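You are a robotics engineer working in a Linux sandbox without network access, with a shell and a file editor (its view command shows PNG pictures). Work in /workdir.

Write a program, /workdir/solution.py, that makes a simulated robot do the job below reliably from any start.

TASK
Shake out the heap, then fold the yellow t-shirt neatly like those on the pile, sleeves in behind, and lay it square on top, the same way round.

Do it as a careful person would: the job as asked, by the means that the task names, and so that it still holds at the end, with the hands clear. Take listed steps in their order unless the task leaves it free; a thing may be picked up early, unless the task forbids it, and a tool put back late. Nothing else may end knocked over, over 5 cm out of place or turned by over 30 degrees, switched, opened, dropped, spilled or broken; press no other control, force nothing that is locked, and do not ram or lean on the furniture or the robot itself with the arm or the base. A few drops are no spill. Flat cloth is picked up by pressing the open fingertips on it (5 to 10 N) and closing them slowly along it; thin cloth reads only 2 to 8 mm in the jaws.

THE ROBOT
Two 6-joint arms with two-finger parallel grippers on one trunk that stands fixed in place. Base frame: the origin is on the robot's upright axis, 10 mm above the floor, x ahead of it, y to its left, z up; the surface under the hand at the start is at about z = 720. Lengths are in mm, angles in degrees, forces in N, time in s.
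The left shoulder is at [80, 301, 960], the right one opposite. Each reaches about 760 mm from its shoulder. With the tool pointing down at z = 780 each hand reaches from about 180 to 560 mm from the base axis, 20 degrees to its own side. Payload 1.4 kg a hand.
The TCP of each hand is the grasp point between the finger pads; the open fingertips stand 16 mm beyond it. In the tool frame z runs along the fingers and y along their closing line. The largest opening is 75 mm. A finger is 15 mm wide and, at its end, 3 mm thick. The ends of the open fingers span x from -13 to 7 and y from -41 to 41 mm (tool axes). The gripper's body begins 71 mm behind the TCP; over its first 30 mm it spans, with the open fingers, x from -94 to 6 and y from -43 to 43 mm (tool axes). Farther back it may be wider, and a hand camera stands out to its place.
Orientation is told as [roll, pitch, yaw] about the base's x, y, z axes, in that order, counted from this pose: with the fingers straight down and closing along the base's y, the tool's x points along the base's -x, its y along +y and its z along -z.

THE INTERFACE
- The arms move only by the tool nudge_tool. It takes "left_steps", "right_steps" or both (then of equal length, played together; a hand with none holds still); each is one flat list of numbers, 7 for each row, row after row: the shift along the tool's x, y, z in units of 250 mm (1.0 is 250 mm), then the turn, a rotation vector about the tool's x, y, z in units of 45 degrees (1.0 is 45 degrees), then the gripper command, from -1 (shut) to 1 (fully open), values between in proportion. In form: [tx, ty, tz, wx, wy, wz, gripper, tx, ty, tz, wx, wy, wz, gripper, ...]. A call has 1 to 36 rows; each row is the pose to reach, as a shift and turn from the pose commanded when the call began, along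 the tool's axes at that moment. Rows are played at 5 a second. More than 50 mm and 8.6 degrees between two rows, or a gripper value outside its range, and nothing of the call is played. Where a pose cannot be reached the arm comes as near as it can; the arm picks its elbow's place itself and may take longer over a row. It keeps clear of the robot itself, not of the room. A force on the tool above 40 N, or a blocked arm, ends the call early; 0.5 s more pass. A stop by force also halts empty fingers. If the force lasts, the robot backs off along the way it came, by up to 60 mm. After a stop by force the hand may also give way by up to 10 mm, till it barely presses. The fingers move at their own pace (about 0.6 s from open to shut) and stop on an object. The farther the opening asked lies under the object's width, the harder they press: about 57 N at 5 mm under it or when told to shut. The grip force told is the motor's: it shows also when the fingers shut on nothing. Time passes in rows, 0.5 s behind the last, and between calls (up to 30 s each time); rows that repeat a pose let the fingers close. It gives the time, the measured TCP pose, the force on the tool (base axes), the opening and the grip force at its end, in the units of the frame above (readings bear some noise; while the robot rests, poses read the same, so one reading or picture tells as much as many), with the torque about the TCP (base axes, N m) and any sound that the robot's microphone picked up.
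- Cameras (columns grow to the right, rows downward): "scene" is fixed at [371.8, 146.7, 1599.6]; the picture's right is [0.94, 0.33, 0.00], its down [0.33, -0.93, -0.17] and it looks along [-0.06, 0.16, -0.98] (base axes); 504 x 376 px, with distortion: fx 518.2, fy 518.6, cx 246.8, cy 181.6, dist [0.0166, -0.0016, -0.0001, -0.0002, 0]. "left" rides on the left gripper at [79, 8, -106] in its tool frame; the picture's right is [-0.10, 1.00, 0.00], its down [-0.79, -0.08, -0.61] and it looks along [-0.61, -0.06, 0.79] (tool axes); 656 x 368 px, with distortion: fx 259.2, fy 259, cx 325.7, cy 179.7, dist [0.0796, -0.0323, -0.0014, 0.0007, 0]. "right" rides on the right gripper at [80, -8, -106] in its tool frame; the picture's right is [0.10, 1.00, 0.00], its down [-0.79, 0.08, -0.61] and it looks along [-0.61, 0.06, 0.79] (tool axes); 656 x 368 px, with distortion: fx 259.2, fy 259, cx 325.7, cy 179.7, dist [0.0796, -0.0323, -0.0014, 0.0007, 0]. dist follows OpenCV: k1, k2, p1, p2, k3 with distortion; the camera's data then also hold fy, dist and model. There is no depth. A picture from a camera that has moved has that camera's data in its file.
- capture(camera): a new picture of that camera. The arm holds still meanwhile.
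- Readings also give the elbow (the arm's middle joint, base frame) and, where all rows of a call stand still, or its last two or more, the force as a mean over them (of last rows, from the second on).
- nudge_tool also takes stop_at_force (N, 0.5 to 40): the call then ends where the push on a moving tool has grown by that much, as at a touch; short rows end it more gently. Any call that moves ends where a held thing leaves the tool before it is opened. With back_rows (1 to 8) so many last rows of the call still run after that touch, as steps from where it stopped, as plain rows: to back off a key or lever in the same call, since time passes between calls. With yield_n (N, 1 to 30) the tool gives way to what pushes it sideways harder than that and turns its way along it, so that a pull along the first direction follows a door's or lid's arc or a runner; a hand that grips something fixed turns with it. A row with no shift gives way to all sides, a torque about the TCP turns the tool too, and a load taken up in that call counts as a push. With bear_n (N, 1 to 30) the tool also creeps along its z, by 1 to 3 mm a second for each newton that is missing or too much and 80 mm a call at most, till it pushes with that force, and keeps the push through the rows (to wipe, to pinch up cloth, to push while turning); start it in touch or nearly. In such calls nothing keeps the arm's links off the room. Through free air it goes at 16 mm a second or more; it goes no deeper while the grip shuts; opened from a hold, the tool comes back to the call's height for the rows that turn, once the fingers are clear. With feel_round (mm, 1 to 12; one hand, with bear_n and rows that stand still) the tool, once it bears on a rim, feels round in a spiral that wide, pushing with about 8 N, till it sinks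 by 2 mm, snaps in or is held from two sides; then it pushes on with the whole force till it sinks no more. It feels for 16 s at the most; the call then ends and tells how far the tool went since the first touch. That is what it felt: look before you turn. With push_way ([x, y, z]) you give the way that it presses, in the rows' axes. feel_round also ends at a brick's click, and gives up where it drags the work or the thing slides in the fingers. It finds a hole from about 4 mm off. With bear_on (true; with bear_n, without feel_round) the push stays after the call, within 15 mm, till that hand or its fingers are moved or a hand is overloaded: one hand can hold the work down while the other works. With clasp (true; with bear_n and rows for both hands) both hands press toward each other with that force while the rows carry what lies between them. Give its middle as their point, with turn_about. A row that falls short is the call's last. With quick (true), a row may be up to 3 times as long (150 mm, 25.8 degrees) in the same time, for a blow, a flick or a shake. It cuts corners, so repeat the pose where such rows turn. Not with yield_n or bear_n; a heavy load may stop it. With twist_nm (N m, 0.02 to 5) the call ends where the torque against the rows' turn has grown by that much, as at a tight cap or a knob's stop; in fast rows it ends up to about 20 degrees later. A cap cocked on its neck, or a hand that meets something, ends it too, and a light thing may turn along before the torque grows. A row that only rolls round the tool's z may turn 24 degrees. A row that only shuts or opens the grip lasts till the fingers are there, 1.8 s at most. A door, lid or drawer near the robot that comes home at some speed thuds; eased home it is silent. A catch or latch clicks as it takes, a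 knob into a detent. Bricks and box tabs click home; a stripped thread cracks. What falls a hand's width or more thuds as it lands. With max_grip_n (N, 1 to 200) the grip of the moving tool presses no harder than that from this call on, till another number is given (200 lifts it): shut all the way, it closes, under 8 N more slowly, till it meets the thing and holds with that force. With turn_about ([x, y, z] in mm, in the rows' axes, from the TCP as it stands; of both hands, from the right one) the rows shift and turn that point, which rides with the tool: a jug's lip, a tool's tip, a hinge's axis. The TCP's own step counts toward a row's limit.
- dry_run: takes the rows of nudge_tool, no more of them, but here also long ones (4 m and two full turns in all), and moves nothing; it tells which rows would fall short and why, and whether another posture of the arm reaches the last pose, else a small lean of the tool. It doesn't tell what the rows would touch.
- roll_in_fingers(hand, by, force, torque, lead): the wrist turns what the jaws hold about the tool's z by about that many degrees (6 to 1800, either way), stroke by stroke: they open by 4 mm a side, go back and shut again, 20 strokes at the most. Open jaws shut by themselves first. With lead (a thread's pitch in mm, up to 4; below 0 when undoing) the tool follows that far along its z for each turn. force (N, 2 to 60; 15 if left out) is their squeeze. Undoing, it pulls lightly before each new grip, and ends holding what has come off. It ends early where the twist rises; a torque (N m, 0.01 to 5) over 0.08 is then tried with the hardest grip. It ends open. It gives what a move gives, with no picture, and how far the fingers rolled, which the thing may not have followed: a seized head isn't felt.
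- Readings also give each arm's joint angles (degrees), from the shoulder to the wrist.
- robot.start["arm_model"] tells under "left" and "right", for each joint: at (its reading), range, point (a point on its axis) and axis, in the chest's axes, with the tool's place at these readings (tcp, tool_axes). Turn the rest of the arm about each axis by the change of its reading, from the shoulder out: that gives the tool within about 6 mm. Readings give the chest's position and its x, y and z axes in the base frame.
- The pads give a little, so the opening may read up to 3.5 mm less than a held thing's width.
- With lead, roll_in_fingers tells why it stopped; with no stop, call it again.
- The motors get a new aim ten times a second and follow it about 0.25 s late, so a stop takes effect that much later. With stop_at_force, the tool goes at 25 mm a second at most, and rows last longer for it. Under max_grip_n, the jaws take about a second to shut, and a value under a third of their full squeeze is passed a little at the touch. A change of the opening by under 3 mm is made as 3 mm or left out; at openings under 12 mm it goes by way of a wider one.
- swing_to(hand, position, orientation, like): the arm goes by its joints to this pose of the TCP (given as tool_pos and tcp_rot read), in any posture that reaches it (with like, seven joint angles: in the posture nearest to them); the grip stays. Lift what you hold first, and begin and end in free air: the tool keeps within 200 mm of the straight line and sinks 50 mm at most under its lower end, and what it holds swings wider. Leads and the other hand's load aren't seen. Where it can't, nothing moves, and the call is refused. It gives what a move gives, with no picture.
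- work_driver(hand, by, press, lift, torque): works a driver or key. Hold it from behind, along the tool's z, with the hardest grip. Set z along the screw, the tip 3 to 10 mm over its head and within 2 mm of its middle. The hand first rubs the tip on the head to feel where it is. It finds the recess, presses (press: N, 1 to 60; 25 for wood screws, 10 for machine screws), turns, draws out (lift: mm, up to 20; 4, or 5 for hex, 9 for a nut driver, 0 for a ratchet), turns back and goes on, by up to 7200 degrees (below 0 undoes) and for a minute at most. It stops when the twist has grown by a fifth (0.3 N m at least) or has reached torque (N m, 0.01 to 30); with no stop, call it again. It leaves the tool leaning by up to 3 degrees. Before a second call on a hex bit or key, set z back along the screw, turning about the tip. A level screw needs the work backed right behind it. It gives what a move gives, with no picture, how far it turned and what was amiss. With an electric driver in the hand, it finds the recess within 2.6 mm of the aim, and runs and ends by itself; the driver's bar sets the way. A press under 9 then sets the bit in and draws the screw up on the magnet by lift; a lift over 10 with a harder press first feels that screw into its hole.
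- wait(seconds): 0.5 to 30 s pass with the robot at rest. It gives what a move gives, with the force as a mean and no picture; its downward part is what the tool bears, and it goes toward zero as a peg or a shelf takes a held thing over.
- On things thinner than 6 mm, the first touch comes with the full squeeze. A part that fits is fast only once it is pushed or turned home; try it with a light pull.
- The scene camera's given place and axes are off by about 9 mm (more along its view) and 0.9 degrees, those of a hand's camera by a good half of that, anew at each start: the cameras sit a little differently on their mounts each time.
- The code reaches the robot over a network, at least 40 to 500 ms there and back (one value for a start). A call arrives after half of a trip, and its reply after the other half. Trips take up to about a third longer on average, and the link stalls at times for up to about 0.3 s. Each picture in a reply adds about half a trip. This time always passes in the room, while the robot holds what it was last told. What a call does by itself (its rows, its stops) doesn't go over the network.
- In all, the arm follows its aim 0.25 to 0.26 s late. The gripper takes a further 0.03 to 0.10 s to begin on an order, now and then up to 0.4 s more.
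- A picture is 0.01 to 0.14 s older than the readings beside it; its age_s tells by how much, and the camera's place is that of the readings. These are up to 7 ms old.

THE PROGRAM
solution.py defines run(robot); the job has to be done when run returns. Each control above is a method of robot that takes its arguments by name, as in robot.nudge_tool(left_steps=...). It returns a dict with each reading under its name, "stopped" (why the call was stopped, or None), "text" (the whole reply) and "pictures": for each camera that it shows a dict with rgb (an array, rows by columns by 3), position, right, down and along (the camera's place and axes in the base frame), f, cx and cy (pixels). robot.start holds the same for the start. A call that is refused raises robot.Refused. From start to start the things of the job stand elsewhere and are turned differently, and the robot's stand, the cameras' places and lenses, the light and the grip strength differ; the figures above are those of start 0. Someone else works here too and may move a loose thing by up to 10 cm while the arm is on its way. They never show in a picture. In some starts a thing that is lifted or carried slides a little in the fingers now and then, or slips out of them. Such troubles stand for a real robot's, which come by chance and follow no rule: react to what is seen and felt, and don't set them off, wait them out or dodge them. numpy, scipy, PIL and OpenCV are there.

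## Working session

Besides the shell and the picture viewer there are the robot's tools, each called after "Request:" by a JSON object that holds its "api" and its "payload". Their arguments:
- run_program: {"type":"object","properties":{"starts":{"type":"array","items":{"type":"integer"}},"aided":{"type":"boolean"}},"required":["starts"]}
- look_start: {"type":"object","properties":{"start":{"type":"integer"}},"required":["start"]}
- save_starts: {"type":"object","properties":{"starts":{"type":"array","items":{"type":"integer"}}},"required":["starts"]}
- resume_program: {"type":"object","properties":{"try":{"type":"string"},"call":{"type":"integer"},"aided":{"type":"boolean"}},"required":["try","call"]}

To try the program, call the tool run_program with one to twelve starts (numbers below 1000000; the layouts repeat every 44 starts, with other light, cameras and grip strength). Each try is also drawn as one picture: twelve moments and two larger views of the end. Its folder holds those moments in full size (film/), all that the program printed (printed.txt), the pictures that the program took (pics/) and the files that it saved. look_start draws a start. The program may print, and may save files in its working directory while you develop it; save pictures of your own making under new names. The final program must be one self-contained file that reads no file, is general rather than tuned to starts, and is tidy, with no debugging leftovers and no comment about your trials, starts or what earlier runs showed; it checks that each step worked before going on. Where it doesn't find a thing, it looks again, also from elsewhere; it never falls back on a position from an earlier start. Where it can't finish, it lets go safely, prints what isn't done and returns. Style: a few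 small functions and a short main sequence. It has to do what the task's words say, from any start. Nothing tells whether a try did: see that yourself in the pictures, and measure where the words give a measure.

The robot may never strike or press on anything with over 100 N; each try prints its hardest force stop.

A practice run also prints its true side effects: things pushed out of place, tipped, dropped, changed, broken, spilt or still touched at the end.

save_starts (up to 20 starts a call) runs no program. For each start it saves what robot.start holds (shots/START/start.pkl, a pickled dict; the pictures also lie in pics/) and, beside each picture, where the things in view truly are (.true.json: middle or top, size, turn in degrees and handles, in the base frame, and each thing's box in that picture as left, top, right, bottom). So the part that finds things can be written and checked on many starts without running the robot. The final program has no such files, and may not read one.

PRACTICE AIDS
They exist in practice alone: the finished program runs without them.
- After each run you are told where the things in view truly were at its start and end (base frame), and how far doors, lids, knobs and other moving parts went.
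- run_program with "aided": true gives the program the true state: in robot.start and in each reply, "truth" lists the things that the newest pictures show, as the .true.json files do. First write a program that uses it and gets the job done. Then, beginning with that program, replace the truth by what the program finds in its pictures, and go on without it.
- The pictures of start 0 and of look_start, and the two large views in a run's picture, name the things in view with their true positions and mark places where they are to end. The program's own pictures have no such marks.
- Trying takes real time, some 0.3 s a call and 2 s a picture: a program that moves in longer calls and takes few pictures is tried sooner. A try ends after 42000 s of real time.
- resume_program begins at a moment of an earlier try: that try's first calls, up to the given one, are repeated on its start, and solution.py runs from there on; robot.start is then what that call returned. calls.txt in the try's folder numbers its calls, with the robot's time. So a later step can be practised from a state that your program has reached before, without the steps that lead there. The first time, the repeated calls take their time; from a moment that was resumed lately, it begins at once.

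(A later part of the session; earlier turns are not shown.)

View /workdir/view/a.png

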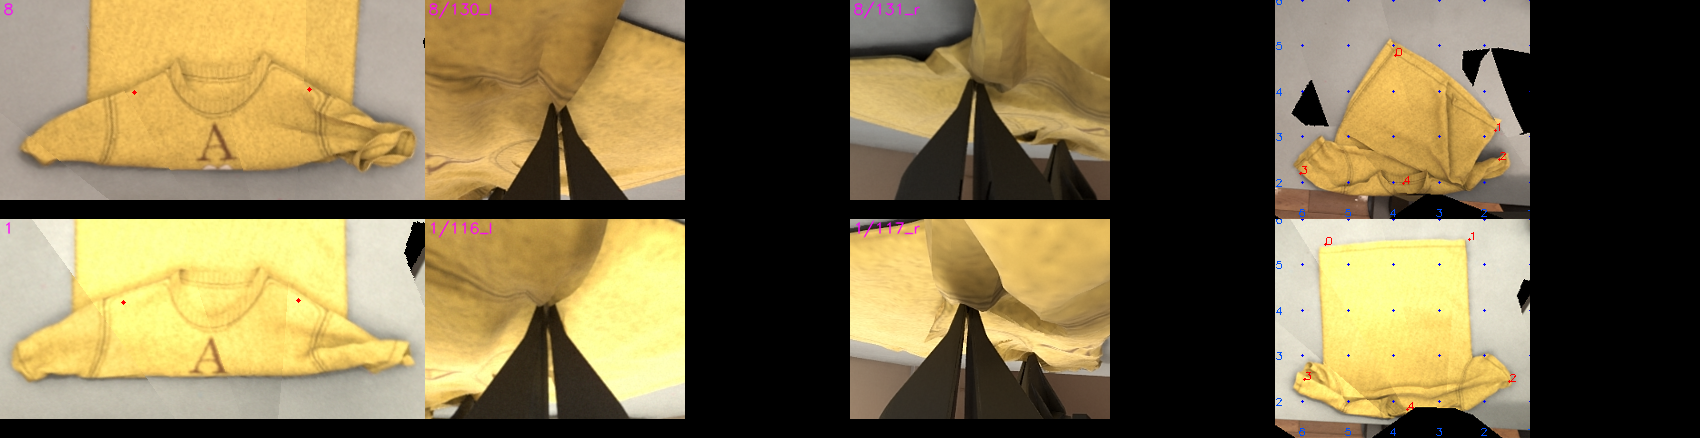

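```bash
cd /workdir; wc -l src/*.py; cat src/g_main.py; cat dev/main.py; free -m; df -h . | tail -1
```

```text
  127 src/a_geometry.py
  141 src/b_vision.py
  147 src/c_rig.py
  149 src/d_calibrate.py
  252 src/e_spread.py
  167 src/f_fold.py
   17 src/g_main.py
 1000 total

# ---------------------------------------------------------------- the job

def run(robot):
    rig = Rig(robot)
    try:
        pile = prepare(rig)
        shirt = spread(rig, pile)
        shirt = fold_side(rig, shirt, pile, -1)
        shirt = draw_near(rig, shirt, pile)
        shirt = fold_side(rig, shirt, pile, 1)
        shirt = fold_across(rig, shirt, pile)
        lay_on_pile(rig, shirt, pile)
        rig.park(RIGHT)
    except Failed as failure:
        set_down(rig)
        print("The shirt does not lie neatly folded on the pile:", failure)
def stage(rig, name, pile):
    rig.pb = (pile.middle, pile.direction, pile.size); rig.ph = pile.top; checkpoint(rig, name); TAG[0] = name
STAGES = dict(spread=lambda rig, shirt, pile: spread(rig, pile), right=lambda *a: fold_side(*a, -1), near=draw_near, sides=lambda *a: fold_side(*a, 1), across=fold_across, lay=lay_on_pile)
def main(robot, at=None):
    order = list(STAGES); shirt = None; SEED[0] = str(robot.start['right_tool_pos'])
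    if at:
        rig = resume(robot, *at[:2]); pile = Box(*rig.pb, rig.ph); order = order[order.index(at[2]):order.index(at[3]) + 1]; TAG[0] = 'was'
        if at[2] != 'spread': shirt = survey(rig, LEFT, np.array([420, 340]), 18 if at[2] in ('flip', 'lay') else 6, pile)
    else:
        rig = Rig(robot); pile = prepare(rig)
    for name in order:
        stage(rig, name, pile); shirt = STAGES[name](rig, shirt, pile)
        if name in ('sides', 'across', 'flip'): b = shirt.box(0); print('BOX', name, b.middle.round(), round(b.direction), b.size.round(), robot.shirt and (robot.shirt['lies_open'], round(robot.shirt['top_z'] - rig.table)))
        if name in ('across', 'flip'): inspect(rig, LEFT, b.middle, name)
        if name == 'lay':
            pile = Box(*rig.pb, rig.ph); inspect(rig, RIGHT, pile.middle, 'end'); rig.park(RIGHT); stage(rig, 'end', pile); keep(rig, shirt, polys=[corners(pile)]); b = shirt.box(pile.direction)
            print('END', pile.local(b.middle), round(b.direction - pile.direction), b.size - pile.size, pile.local(shirt.mark))
            if robot.shirt: truth_in(rig)
               total        used        free      shared  buff/cache   available
Mem:            3983         348        3318          13         554        3635
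Swap:              0           0           0
/dev/vda        252G  4.0G   78G   5% /
```

```bash
cd /workdir; cat src/a_geometry.py src/b_vision.py
```

```text
"""Shake out a heaped t-shirt, fold it with the sleeves behind and lay it on the pile."""
from contextlib import suppress
from itertools import product

import cv2
import numpy as np
from scipy import ndimage
from scipy.optimize import least_squares
from scipy.spatial.transform import Rotation

LEFT, RIGHT = HANDS = ("left", "right")
SIDES = {LEFT: 1, RIGHT: -1}
ARM_BASE = {LEFT: np.array([60.0, 300.0]), RIGHT: np.array([60.0, -300.0])}
SHOULDER_OUT, SHOULDER_Z, UPPER_ARM, FOREARM, WRIST_LINK = 20.0, 960.0, 264.0, 252.2, 74.0
JOINT_MIN = np.array([-130, -80, 19, -70, -80, -113])
JOINT_MAX = np.array([130, 110, 156, 98, 80, 113])
TIP = np.array([-3.0, 0.0, 16.0])  # fingertips from the TCP, tool axes
WRIST = np.array([-41.0, 0.0, -182.3])  # wrist from the fingertips
LENS = np.array([82.0, 0.0, -122.0])  # hand camera from the fingertips
MOTOR = np.array([-72.0, 0.0, -110.0])  # the far end of the gripper's body
TRUNK = np.array([197, 520, 895])  # camera and motor have to stay beyond one of these
DOWN = np.diag([-1.0, 1.0, -1.0])
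OPEN = 75.0
FINGER_HALF = 10.0
EVASIONS = np.array(sorted(product(range(-30, 31, 3), range(-50, 61)), key=lambda e: np.hypot(*e)))  # of yaw and lean
JOINT_STIFFNESS = np.array([80e3, 80e3, 40e3])  # shoulder, elbow, wrist: N mm per radian
# How far off the readings may be: the six joints, the arm's base, the camera's turn and its shift.
LIKELY_ERROR = np.array([0.3, 0.6, 0.5, 3, 3, 3, 12, 12, 4, 0.4, 0.4, 0.4, 5, 5, 6])
JOINTS, BASE, LENS_TURN, LENS_SHIFT = slice(0, 6), slice(6, 9), slice(9, 12), slice(12, 15)
PARK = {LEFT: dict(at=(230, 640), h=220, yaw=60, lean=10), RIGHT: dict(at=(290, -480), h=240, yaw=0, lean=10)}
READY = {LEFT: dict(at=(400, 420), h=200, yaw=10, lean=10, roll=0, spin=0),
         RIGHT: dict(at=(240, 40), h=200, yaw=62, lean=15, roll=0, spin=0)}
WORK_MIDDLE = np.array([440.0, 380.0])
LAID = np.array([285.0, 272.0])  # where the laid shirt's near edge has to be for both hands to reach its right shoulder
HEM_X, STRIP_Y = 675.0, 280.0  # where the shirt has to lie for both hands to reach its shoulders
HANDOVER = np.array([320.0, 205.0])  # where both hands can pick up cloth
# Half the outline of the spread shirt: along it from the collar, and across from its middle line.
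HALF_SHIRT = np.array([(13, 0), (0, 57), (37, 133), (110, 235), (188, 198), (183, 157), (425, 157)], float)
HALF_FLOPPED = np.array([(123, 0), (123, 120), (135, 235), (175, 235), (200, 157), (425, 157)], float)  # shoulders fallen over
HALF_STRIP = np.array([(13, 0), (0, 57), (15, 92), (425, 80)], float)  # side folded in
SHIRT_LENGTH = HALF_SHIRT[:, 0].max()
CUFF_SPAN = 2 * HALF_SHIRT[:, 1].max() - 10
SHOULDER = 105.0  # the middle of a shoulder seam, from the middle line
SLEEVE_BAND = (35, 195)  # between these distances from the collar lie the sleeves
SLEEVE_OUT = 205  # a sleeve that can be held so far from the middle line is not curled


class Failed(Exception):
    """A step did not work."""


def persist(tries, step, *args):
    """Repeat a step until it works, but only so often."""
    for _ in range(tries - 1):
        try:
            return step(*args)
        except Failed as failure:
            print("trying again:", failure)
    return step(*args)


# ---------------------------------------------------------------- geometry

def heading(degrees):
    return np.array([np.cos(np.radians(degrees)), np.sin(np.radians(degrees))])


def bearing(vector):
    return float(np.degrees(np.arctan2(vector[1], vector[0])))


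def wrap(degrees):
    return (degrees + 180) % 360 - 180


def length(vector):
    return np.linalg.norm(vector, axis=-1)


def tool_axes(yaw, lean, roll=0.0, spin=0.0):
    """Fingers down and turned by yaw; their tips then point ahead by lean and to the left by roll, and spin."""
    angles = np.stack(np.broadcast_arrays(yaw, -np.asarray(lean), roll), -1)
    spun = Rotation.from_euler("z", spin, degrees=True).as_matrix()
    return Rotation.from_euler("ZYX", angles, degrees=True).as_matrix() @ spun @ DOWN


def joints_for(hand, tip, axes):
    """The arm's joint angles for a pose of the fingertips."""
    wrist = tip + axes @ WRIST
    away = wrist[..., :2] - ARM_BASE[hand]
    swing = np.arctan2(away[..., 1], away[..., 0])
    cos, sin = np.cos(swing)[..., None], np.sin(swing)[..., None]
    out = cos * axes[..., 0, :] + sin * axes[..., 1, :]
    across = cos * axes[..., 1, :] - sin * axes[..., 0, :]
    pitch = np.arctan2(out[..., 2], -axes[..., 2, 2])
    r = length(away) - SHOULDER_OUT - WRIST_LINK * np.sin(pitch)
    z = wrist[..., 2] - SHOULDER_Z + WRIST_LINK * np.cos(pitch)
    elbow = np.arccos(np.clip((r * r + z * z - UPPER_ARM ** 2 - FOREARM ** 2) / (2 * UPPER_ARM * FOREARM), -1, 1))
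    shoulder = np.arctan2(r, z) - np.arctan2(FOREARM * np.sin(elbow), UPPER_ARM + FOREARM * np.cos(elbow))
    return np.degrees(np.stack([swing, shoulder, elbow, np.pi - pitch - shoulder - elbow,
                                np.arcsin(np.clip(across[..., 2], -1, 1)),
                                np.arctan2(-across[..., 0], across[..., 1])], -1))


def pose_for(hand, joints):
    """The pose of the fingertips at these joint angles."""
    swing, shoulder, elbow, nod, tilt, spin = joints
    pitch = 180 - shoulder - elbow - nod
    z, r = UPPER_ARM * heading(shoulder) + FOREARM * heading(shoulder + elbow) + WRIST_LINK * heading(180 - pitch)
    axes = tool_axes(swing, pitch, tilt, spin)
    wrist = np.append(ARM_BASE[hand] + (SHOULDER_OUT + r) * heading(swing), SHOULDER_Z + z)
    return wrist - axes @ WRIST, axes


def steps_between(hand, start, end, step, turn):
    """In how many even steps the joints get from start to end, if the tool may only move and turn so far in each."""
    for count in range(1, 200):
        tips, axes = map(np.array, zip(*[pose_for(hand, joints[:6]) for joints in np.linspace(start, end, count + 1)]))
        turns = Rotation.from_matrix(axes[1:] @ axes[:-1].transpose(0, 2, 1)).magnitude()
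        if length(np.diff(tips - axes @ TIP, axis=0)).max() < step and turns.max() < np.radians(turn):
            break
    return count


def within_range(joints):
    return ((joints > JOINT_MIN) & (joints < JOINT_MAX)).all(-1)


# ---------------------------------------------------------------- pictures

def project(picture, place, axes, points):
    """Pixels of points, for a camera at that place with those axes; far outside where out of view."""
    local = (points - place) @ axes
    depth = np.maximum(local[..., 2], 1e-3)
    x, y = local[..., 0] / depth, local[..., 1] / depth
    k1, k2, p1, p2, k3 = picture["dist"]
    r = np.minimum(x * x + y * y, 2.6)
    scale = 1 + k1 * r + k2 * r * r + k3 * r ** 3
    x, y = np.clip(x, -3, 3), np.clip(y, -3, 3)
    return np.stack([picture["f"] * (x * scale + 2 * p1 * x * y + p2 * (r + 2 * x * x)) + picture["cx"],
                     picture["fy"] * (y * scale + 2 * p2 * x * y + p1 * (r + 2 * y * y)) + picture["cy"]], -1)


def clear_of_gripper(picture, tip, axes):
    """Which pixels of a hand camera its own open gripper leaves free."""
    finger = np.array([(-13, 33, 6), (15, 33, 6), (15, 46, 6), (-13, 46, 6),
                       (15, 30, -66), (15, 68, -66), (-60, 30, -76), (-60, 90, -76)])
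    body = np.array([(x, y, -84) for x in (16, -90) for y in (-66, 66)])
    free = np.ones(picture["rgb"].shape[:2], np.uint8)
    for part in (finger, finger * [1, -1, 1], body):
        pixels = project(picture, picture["place"], picture["axes"], tip + part @ axes.T)
        cv2.fillConvexPoly(free, cv2.convexHull(pixels.astype(np.int32)), 0)
    return free


class TopView:
    """A level plane as seen from above, pieced together from pictures."""

    def __init__(self, pictures, z, low=(120, -480), high=(920, 920), cell=2.0):
        self.low, self.cell = np.array(low, float), cell
        self.xy = np.stack(np.meshgrid(*[np.arange(a, b, cell) for a, b in zip(low, high)], indexing="ij"), -1)
        points = np.dstack([self.xy, np.full(self.xy.shape[:2], z)])
        self.rgb = np.zeros(points.shape, np.float32)
        slant = np.full(points.shape[:2], np.inf)
        for picture in pictures:
            pixels = project(picture, picture["place"], picture["axes"], points).astype(np.float32)
            own = length(self.xy - picture["place"][:2]) / (picture["place"][2] - z)
            better = (cv2.remap(picture["free"], pixels, None, cv2.INTER_NEAREST) > 0) & (own < np.minimum(slant, 1.6))
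            self.rgb[better] = cv2.remap(picture["rgb"], pixels, None, cv2.INTER_LINEAR,
                                         borderMode=cv2.BORDER_REPLICATE)[better]
            slant[better] = own[better]
        self.seen = np.isfinite(slant)
        red, green, blue = cv2.split(cv2.GaussianBlur(self.rgb, (0, 0), 1.5 / cell))
        yellow = (np.minimum(red, green) - blue > 0.26 * (red + 12)) & (green - blue > 0.5 * (red - blue))
        self.cloth = ndimage.binary_opening(ndimage.binary_fill_holes(yellow & self.seen), iterations=2)

    def garments(self, ignore=None):
        """The yellow patches, largest first, leaving out what a box covers."""
        labels, count = ndimage.label(self.cloth & ~ignore.covers(self.xy, 25) if ignore else self.cloth)
        patches = [labels == k for k in range(1, count + 1)]
        return sorted((p for p in patches if p.sum() * self.cell ** 2 > 8000), key=np.sum, reverse=True)

    def inks(self, patch):
        """Maps of the share of browner, of paler and of dark dull marks among a patch's plain cloth."""
        red, green, blue = cv2.split(cv2.GaussianBlur(self.rgb, (0, 0), 1 / self.cell) + 8)
        hue, light = [value / np.median(value[patch]) for value in (green / red, green)]
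        pallor = blue / green - np.median((blue / green)[patch])
        inner = ndimage.binary_erosion(ndimage.binary_closing(patch, iterations=10), iterations=2)
        return [cv2.GaussianBlur(np.float32(marks & inner), (0, 0), 12 / self.cell)
                for marks in (hue < 0.9, pallor > 0.25, (hue < 0.98) & (pallor > 0.1) & (light < 0.6))]

    def printed(self, patch):
        """Where a patch has the most of both browner and paler marks, and their share there."""
        share = np.minimum(*self.inks(patch)[:2])
        return self.xy[np.unravel_index(share.argmax(), share.shape)], share.max()


class Box:
    """A rectangle on the table: u runs along it from its middle, v to the left."""

    def __init__(self, middle, direction, size=(0, 0), top=0):
        self.middle, self.direction, self.size, self.top = np.asarray(middle, float), direction, np.asarray(size, float), top
        self.axes = np.array([heading(direction), heading(direction + 90)])

    def at(self, u, v):
        return self.middle + u * self.axes[0] + v * self.axes[1]

    def local(self, points):
        return (points - self.middle) @ self.axes.T

    def covers(self, points, margin=0):
        return (abs(self.local(points)) < self.size / 2 + margin).all(-1)


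class Garment:
    """A yellow patch in a top view."""

    def __init__(self, view, patch):
        self.view, self.patch = view, patch
        self.points = view.xy[patch]
        self.area = patch.sum() * view.cell ** 2
        contour = max(cv2.findContours(patch.astype(np.uint8), cv2.RETR_EXTERNAL, cv2.CHAIN_APPROX_NONE)[0], key=len)
        self.outline = view.xy[contour[:, 0, 1], contour[:, 0, 0]]
        self.depth = ndimage.distance_transform_edt(patch)[patch] * view.cell
        self.mark, share = view.printed(patch)
        self.face_up = share > 0.12 or view.inks(patch)[2].max() > 0.1

    def farthest(self, direction, inside=0, among=True):
        """The point farthest in a direction among those that lie so far inside the outline."""
        points = self.points[(self.depth >= inside) & among]
        if not len(points):
            raise Failed("there is no cloth where it should be")
        return points[np.argmax(points @ heading(direction))]

    def shade(self, points):
        """How deep the narrow shadows of edges and creases are at these points."""
        light = cv2.GaussianBlur(np.log(self.view.rgb[..., 1] + 10), (0, 0), 0.8)
        cells = (np.asarray(points) - self.view.low) / self.view.cell
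        return ndimage.map_coordinates(cv2.morphologyEx(light, cv2.MORPH_BLACKHAT, np.ones((11, 11))), np.moveaxis(cells, -1, 0), order=1)

    def box(self, roughly):
        """The rectangle whose sides follow the outline best, pointing roughly in this direction."""
        def misfit(x):
            return (abs(Box(x[:2], x[2]).local(self.outline)) - x[3:] / 2).max(-1)

        turns = roughly + np.arange(-45, 46, 3)
        spans = [np.ptp(Box((0, 0), turn).local(self.outline), axis=0) for turn in turns]
        best = np.argmin(np.prod(spans, -1))
        x = least_squares(misfit, [*self.points.mean(0), turns[best], *spans[best]], loss="soft_l1", f_scale=3).x
        return Box(x[:2], x[2], x[3:])

    def fit(self, left_half, right_half, guess, among=True):
        """The place where a shape fits the outline best, and their overlap."""
        shape = np.vstack([left_half, right_half[::-1] * [1, -1]]).astype(np.float32)

        def inside_by(x, points):
            return np.array([cv2.pointPolygonTest(shape, tuple(p), True) for p in Box(x[:2], x[2]).local(points)])

        outline = self.outline[among & (np.arange(len(self.outline)) % 3 == 0)]
        x = least_squares(inside_by, [*guess.middle, guess.direction], args=(outline,), loss="cauchy", f_scale=6,
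                          jac=lambda x, p: np.transpose([inside_by(x + d, p) - inside_by(x - d, p) for d in np.eye(3) / 2])).x
        shared = self.area * np.mean(inside_by(x, self.points[::7]) > 0)
        return Box(x[:2], x[2]), shared / (self.area + cv2.contourArea(shape) - shared)

    def as_spread(self, left_half=HALF_SHIRT, right_half=HALF_SHIRT):
        """Where the shirt begins if it lies spread with its collar toward the robot, and how well that fits."""
        return self.fit(left_half, right_half, Box((self.points[:, 0].max() - SHIRT_LENGTH, self.points[:, 1].mean()), 0))
```

```bash
cd /workdir; cat src/c_rig.py src/d_calibrate.py
```

```text
# ---------------------------------------------------------------- the robot

class Rig:
    """Both arms and their cameras, with the errors of their readings taken out.

    A hand's state is: at (x, y), h (of its lowest point over the table), yaw, lean, roll, spin, grip (opening) and press (N).
    """

    def __init__(self, robot):
        self.robot, self.reading = robot, robot.start
        self.table = 730.0
        self.error = {hand: np.zeros(len(LIKELY_ERROR)) for hand in HANDS}
        self.state, self.command, self.mount = {hand: dict(grip=OPEN) for hand in HANDS}, {}, {}
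        for hand in HANDS:
            tip, axes = self.read_pose(hand)
            picture = robot.start["pictures"][hand]
            lens = np.stack([picture[k] for k in ("right", "down", "along")], -1)
            self.mount[hand] = axes.T @ (picture["position"] - tip), axes.T @ lens
        self.take_bearings()
        self.read_state()

    def read_pose(self, hand):
        axes = Rotation.from_euler("xyz", self.reading[hand + "_tcp_rot"], degrees=True).as_matrix() @ DOWN
        return self.reading[hand + "_tool_pos"] + axes @ TIP, axes

    def true_pose(self, hand):
        tip, axes = pose_for(hand, joints_for(hand, *self.read_pose(hand)) + self.error[hand][JOINTS])
        return tip + self.error[hand][BASE], axes

    def read_state(self):
        for hand in HANDS:
            tip, axes = self.true_pose(hand)
            yaw, pitch, roll = Rotation.from_matrix(axes @ DOWN).as_euler("ZYX", degrees=True)
            self.state[hand] = dict(at=tip[:2], h=tip[2] - self.table, yaw=yaw, lean=-pitch, roll=roll, spin=0,
                                    grip=self.state[hand]["grip"], press=0)

    def take_bearings(self):
        """Make the poses now read the commanded ones."""
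        for hand in HANDS:
            self.command[hand] = self.read_pose(hand)
            with suppress(self.robot.Refused):
                self.robot.swing_to(hand=hand, position=list(self.reading[hand + "_tool_pos"]),
                                    orientation=list(self.reading[hand + "_tcp_rot"]),
                                    like=list(self.reading[hand + "_joint angles"]))

    def aim(self, hand, state):
        """The joint angles to command for a state, turning and leaning the hand where it must; or None."""
        error, spin = self.error[hand], 0
        tip = np.append(state["at"], self.table + state["h"]) - error[BASE]
        for _ in range(3):
            wrist = (joints_for(hand, tip, tool_axes(state["yaw"], state["lean"], state["roll"], spin)) - error[JOINTS])[5]
            spin += np.clip(state["spin"] - spin, JOINT_MIN[5] + 3 - wrist, JOINT_MAX[5] - 3 - wrist)
        options = tool_axes(state["yaw"] + EVASIONS[:, 0], state["lean"] + EVASIONS[:, 1], state["roll"], spin)
        tips = tip + np.outer(abs(options[:, 2, :2]) @ [FINGER_HALF, state["grip"] / 2], [0, 0, 1])
        joints = joints_for(hand, tips, options) - error[JOINTS]
        usable = within_range(joints)
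        for part in (tips + options @ LENS, tips + options @ MOTOR):
            usable &= (abs(part) > TRUNK).any(-1) & (part[:, 2] > self.table + 38)
        if not usable.any():
            return None
        joints = joints[usable.argmax()]
        links = [SHOULDER_OUT, UPPER_ARM * heading(joints[1])[1], FOREARM * heading(joints[1] + joints[2])[1]]
        levers = length(state["at"] - ARM_BASE[hand]) - np.cumsum(links)
        joints[1:4] += np.degrees(state["press"] * levers / JOINT_STIFFNESS)
        return joints

    def way_to(self, hand, start, goal, count):
        """Evenly spaced joint angles and openings from one state to another: straight if possible."""
        states = [{key: value + (goal[key] - value) * k / count for key, value in start.items()} for k in range(1, count + 1)]
        aims = {k: joints for k, state in enumerate(states, 1) if (joints := self.aim(hand, state)) is not None}
        if count not in aims:
            raise Failed(f"{np.round(goal['at'])} is out of the {hand} hand's reach")
        return [np.append(aims[min(n for n in aims if n >= k)], state["grip"]) for k, state in enumerate(states, 1)]

    def move(self, ways, quick=False, step=None):
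        """Take each hand through its list of waypoints; a waypoint names what changes. Quick moves go by the joints."""
        step, turn = step or (110 if quick else 45), 24 if quick else 8
        state = dict(self.state)
        rows = {hand: [np.append(joints_for(hand, *self.command[hand]), state[hand]["grip"])] for hand in ways}
        for points in zip(*ways.values()):
            goals = {hand: {key: np.asarray(point.get(key, value), float) for key, value in state[hand].items()}
                     for hand, point in zip(ways, points)}
            count = max(point.get("rows", 1) for point in points)
            for hand in () if quick else ways:
                count = max(count, steps_between(hand, rows[hand][-1], *self.way_to(hand, state[hand], goals[hand], 1), step, turn))
            for aims in zip(*[self.way_to(hand, state[hand], goals[hand], count) for hand in ways]):
                parts = max(steps_between(hand, rows[hand][-1], aim, max(step, 48), turn) for hand, aim in zip(ways, aims))
                for hand, aim in zip(ways, aims):
                    rows[hand] += list(np.linspace(rows[hand][-1], aim, parts + 1)[1:])
            state.update(goals)
        self.state = state
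        for first in range(1, len(rows[hand]), 36):
            self.play({hand: [(*pose_for(hand, row[:6]), row[6]) for row in rows[hand][first:first + 36]] for hand in ways}, quick)

    def play(self, rows, quick):
        steps = {}
        for hand, poses in rows.items():
            tip0, axes0 = self.command[hand]
            steps[hand + "_steps"] = [float(value) for tip, axes, grip in poses for value in (
                *axes0.T @ (tip - axes @ TIP - tip0 + axes0 @ TIP) / 250,
                *Rotation.from_matrix(axes0.T @ axes).as_rotvec(degrees=True) / 45,
                np.clip(2 * grip / OPEN - 1, -1, 1))]
            self.command[hand] = poses[-1][:2]
        try:
            self.reading = self.robot.nudge_tool(quick=quick, **steps)
            trouble = self.reading["stopped"] or next((key for key in self.reading if "out of reach" in key), None)
        except self.robot.Refused as refusal:
            trouble = str(refusal)
        if trouble:
            short = max(length(self.read_pose(hand)[0] - self.command[hand][0]) for hand in rows)
            self.take_bearings()
            if self.reading.get("stopped") or short > 20:
                self.read_state()
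                raise Failed(trouble)

    def camera(self, picture, error):
        """The true place and axes of the camera that took a picture."""
        offset, lens = self.mount[picture["hand"]]
        tip, axes = pose_for(picture["hand"], picture["joints"] + error[JOINTS])
        turn = Rotation.from_rotvec(error[LENS_TURN], degrees=True).as_matrix()
        return tip + error[BASE] + axes @ (offset + error[LENS_SHIFT]), axes @ turn @ lens

    def look(self, hand, **where):
        """Take a picture with a hand's camera from a waypoint."""
        self.move({hand: [{"grip": OPEN, "roll": 0, "spin": 0, "press": 0, **where}, {}]}, quick=True)
        return self.picture(hand)

    def picture(self, hand):
        picture = dict(self.robot.capture(camera=hand)["pictures"][hand], hand=hand)
        picture.update(place=picture["position"], axes=np.stack([picture[k] for k in ("right", "down", "along")], -1))
        offset, lens = self.mount[hand]
        axes = picture["axes"] @ lens.T
        tip = picture["place"] - axes @ offset
        picture.update(joints=joints_for(hand, tip, axes), free=clear_of_gripper(picture, tip, axes))
        picture["place"], picture["axes"] = self.camera(picture, self.error[hand])
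        return picture

    def park(self, hand):
        """Raise a hand, upright if it can be, and take it aside."""
        state = dict(self.state[hand], h=max(self.state[hand]["h"], 160), press=0)
        raised = [point for point in (dict(state, roll=0), state) if self.aim(hand, point) is not None]
        self.move({hand: raised[:1] + [dict(PARK[hand], roll=0, spin=0, press=0, grip=OPEN)]}, quick=True)

    def holds(self, hand, least=0.7):
        return self.reading[hand + "_gripper_width"] > least


# ---------------------------------------------------------------- getting to know the place

def find_print(rig):
    """Where the print of the pile's top shirt is."""
    pictures = []
    for y, yaw in ((-20, 0), (-200, 0), (-120, -30), (60, 10)):
        pictures.append(rig.look(RIGHT, at=(275, y), h=250, yaw=yaw, lean=-5))
        view = TopView(pictures[-1:], rig.table + 40)
        for patch in view.garments():
            spot, strength = view.printed(patch)
            print('patch', patch.sum() * 4, spot, strength)  # DEV
            if strength > 0.2 and view.seen[length(view.xy - spot) < 45].all():
                return np.append(spot, rig.table + 40), pictures[-1]
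    raise Failed("the pile is not to be seen")


def viewpoints(rig, hand, mark):
    """Widely differing waypoints from which a hand's camera sees the mark."""
    options = np.array(list(product(range(-100, 101, 10), range(-20, 41, 10), range(-30, 31, 15),
                                    range(-36, 37, 12), (240, 300, 360))), float)
    turn, lean, roll, aside, distance = options.T
    yaw = bearing(mark[:2] - ARM_BASE[hand]) + turn
    axes = tool_axes(yaw, lean, roll)
    ray = np.stack(np.broadcast_arrays(-0.36, np.tan(np.radians(aside)), 1), -1)
    lens = mark - np.einsum("nij,nj->ni", axes, ray * (distance / length(ray))[:, None])
    tip = lens - axes @ LENS
    usable = (within_range(joints_for(hand, tip, axes)) & within_range(joints_for(hand, tip + [0, 0, FINGER_HALF], axes))
              & (tip[:, 0] > 235) & (lens[:, 0] > 210) & (tip[:, 2] > mark[2] + 110) & (lens[:, 2] > mark[2] + 0.65 * distance))
    for part in (LENS, MOTOR, WRIST):
        usable &= length((tip + axes @ part)[:, :2] - ARM_BASE[hand] * [1, -1]) > 260  # clear of the other arm
    for wish_turn, wish in product((-90, 0, 90), ((-20, 0, -36, 240), (30, 0, -36, 360), (30, 0, 36, 240), (-20, 0, 36, 360))):
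        k = np.argmin(length((options - [wish_turn, *wish]) / [10, 15, 40, 12, 80]) + 1e3 * ~usable)
        yield dict(at=tip[k, :2], h=tip[k, 2] - rig.table, yaw=yaw[k], lean=lean[k], roll=roll[k])


def sight(picture, pattern, mark):
    """The pixel at which a picture shows the pattern that lies near the mark, or None."""
    view = TopView([picture], mark[2], mark[:2] - 120, mark[:2] + 120, 1.0)
    if not view.cloth.any():
        return None
    view.rgb[~view.seen] = np.median(view.rgb[view.cloth], 0)
    match = cv2.matchTemplate(view.rgb, pattern, cv2.TM_CCOEFF_NORMED)
    middle = view.xy[np.unravel_index(match.argmax(), match.shape)] + (np.array(pattern.shape[:2]) - 1) / 2
    if match.max() < 0.7 or not view.seen[length(view.xy - middle) < 18].all():
        return None
    return project(picture, picture["place"], picture["axes"], np.append(middle, mark[2]))


def calibrate(rig):
    """Find the errors of joints and camera mounts by watching the pile's print from many sides."""
    rig.park(LEFT)
    mark, picture = find_print(rig)
    pattern = TopView([picture], mark[2], mark[:2] - 30, mark[:2] + 30.5, 1.0).rgb
    sightings = []
    for hand in (RIGHT, LEFT):
        pictures = [rig.look(hand, **where) for where in viewpoints(rig, hand, mark)]
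        found = [(picture, pixel) for picture in pictures if (pixel := sight(picture, pattern, mark)) is not None]
        rig.park(hand)
        print(hand, 'found', len(found))  # DEV
        if len(found) < 7:
            raise Failed("the pile's print was lost from view")
        sightings += found

    def misfit(x):
        errors = dict(zip(HANDS, np.split(x[3:], 2)))
        off = [project(picture, *rig.camera(picture, errors[picture["hand"]]), mark + x[:3]) - pixel for picture, pixel in sightings]
        return np.concatenate([np.ravel(off) / 0.7, x[3:] / np.tile(LIKELY_ERROR, 2)])

    fit = least_squares(misfit, np.zeros(3 + 2 * len(LIKELY_ERROR)), loss="soft_l1", f_scale=2)
    print('fit', np.abs(fit.fun[:-30]).mean().round(2), *np.split(fit.x[3:], 2), mark + fit.x[:3])  # DEV
    if np.abs(fit.fun[:2 * len(sightings)]).mean() > 2:
        raise Failed("the pile did not lie still")
    rig.error = dict(zip(HANDS, np.split(fit.x[3:], 2)))
    rig.read_state()
    return mark + fit.x[:3]


def touch(rig, hand, spot, above):
    """The height at which the fingertips, coming down from above, meet the table."""
    over = dict(at=spot, yaw=bearing(spot - ARM_BASE[hand]), lean=0, roll=0, grip=35, h=170)
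    rig.move({hand: [over, dict(h=above + 15)]}, quick=True)
    for h in np.arange(above, above - 120, -7.0):
        rig.move({hand: [dict(h=h)]})
        tip, axes = rig.true_pose(hand)
        reached = tip[2] - FINGER_HALF * abs(axes[2, 0]) - rig.table
        if reached - h > 13:
            rig.move({hand: [dict(h=170)]}, quick=True)
            return reached
    raise Failed("the table was not found")


def look_down(rig, hand, direction):
    """A picture, from high up, of the band of table that runs in this direction from the arm's base."""
    side = -1 if hand == LEFT else 1
    turn = dict(yaw=direction + 85 * side, lean=-16, roll=-28 * side)
    tip = np.append(ARM_BASE[hand] + 345 * heading(direction), 453) - tool_axes(**turn) @ LENS
    return rig.look(hand, at=tip[:2], h=tip[2], **turn)


def survey(rig, hand, near, height, ignore=None):
    """The garment nearest to a point, looked at from above until all of its outline has been seen."""
    first = bearing(near - ARM_BASE[hand])
    directions = sorted(set(np.clip(first + 18 * np.arange(-4.5, 5), -64, 64)), key=lambda d: abs(d - first))
    pictures = [look_down(rig, hand, directions.pop(0))]
    while directions:
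        pictures.append(look_down(rig, hand, directions.pop(0)))
        view = TopView(pictures, rig.table + height)
        patches = view.garments(ignore)
        if patches:
            patch = min(patches, key=lambda p: length(view.xy[p] - near).min())
            hidden = view.xy[ndimage.binary_dilation(patch, iterations=5) & ~view.seen & (view.xy[..., 0] > TRUNK[0])]
            wanted = [d for d in map(bearing, hidden - ARM_BASE[hand]) if abs(d) < 70]
            if len(wanted) < 10:
                return Garment(view, patch)
            directions.sort(key=lambda d: abs(d - wanted[0]))
    raise Failed("the garment could not be seen whole")


def find_pile(rig, near, top):
    """The top shirt of the pile as a box that points toward its collar."""
    shirt = survey(rig, RIGHT, near, top - 8)
    pile = shirt.box(bearing(shirt.points.mean(0) - shirt.mark))
    print('pile', pile.middle, round(pile.direction), pile.size, round(top), pile.local(shirt.mark)); rig.pb = (pile.middle, pile.direction, pile.size); rig.ph = top  # DEV
    return Box(pile.middle, pile.direction, pile.size, top)


def bare_spot(wish, shirt, pile):
    """The spot nearest to the wished one where nothing lies on the table."""
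    spots = np.array(list(product(range(250, 460, 10), range(0, 650, 10))), float)
    free = (length(spots[:, None] - shirt.points[::20]).min(1) > 55) & ~pile.covers(spots, 70)
    return spots[np.argmin(length(spots - wish) + 1e4 * ~free)]


def prepare(rig):
    """Calibrate the arms, feel for the table, and find the pile and the heap."""
    mark = persist(3, calibrate, rig)
    pile = find_pile(rig, mark[:2], mark[2] - rig.table)
    rig.park(RIGHT)
    heap = survey(rig, LEFT, WORK_MIDDLE, 4, pile)
    table = touch(rig, LEFT, bare_spot((430, 550), heap, pile), pile.top - 20)
    rig.park(LEFT)
    rig.error[RIGHT][BASE][2] += table - touch(rig, RIGHT, bare_spot((260, 220), heap, pile), table + 14)
    rig.table += table
    pile.top -= table
    rig.read_state()
    rig.park(RIGHT)
    return pile
```

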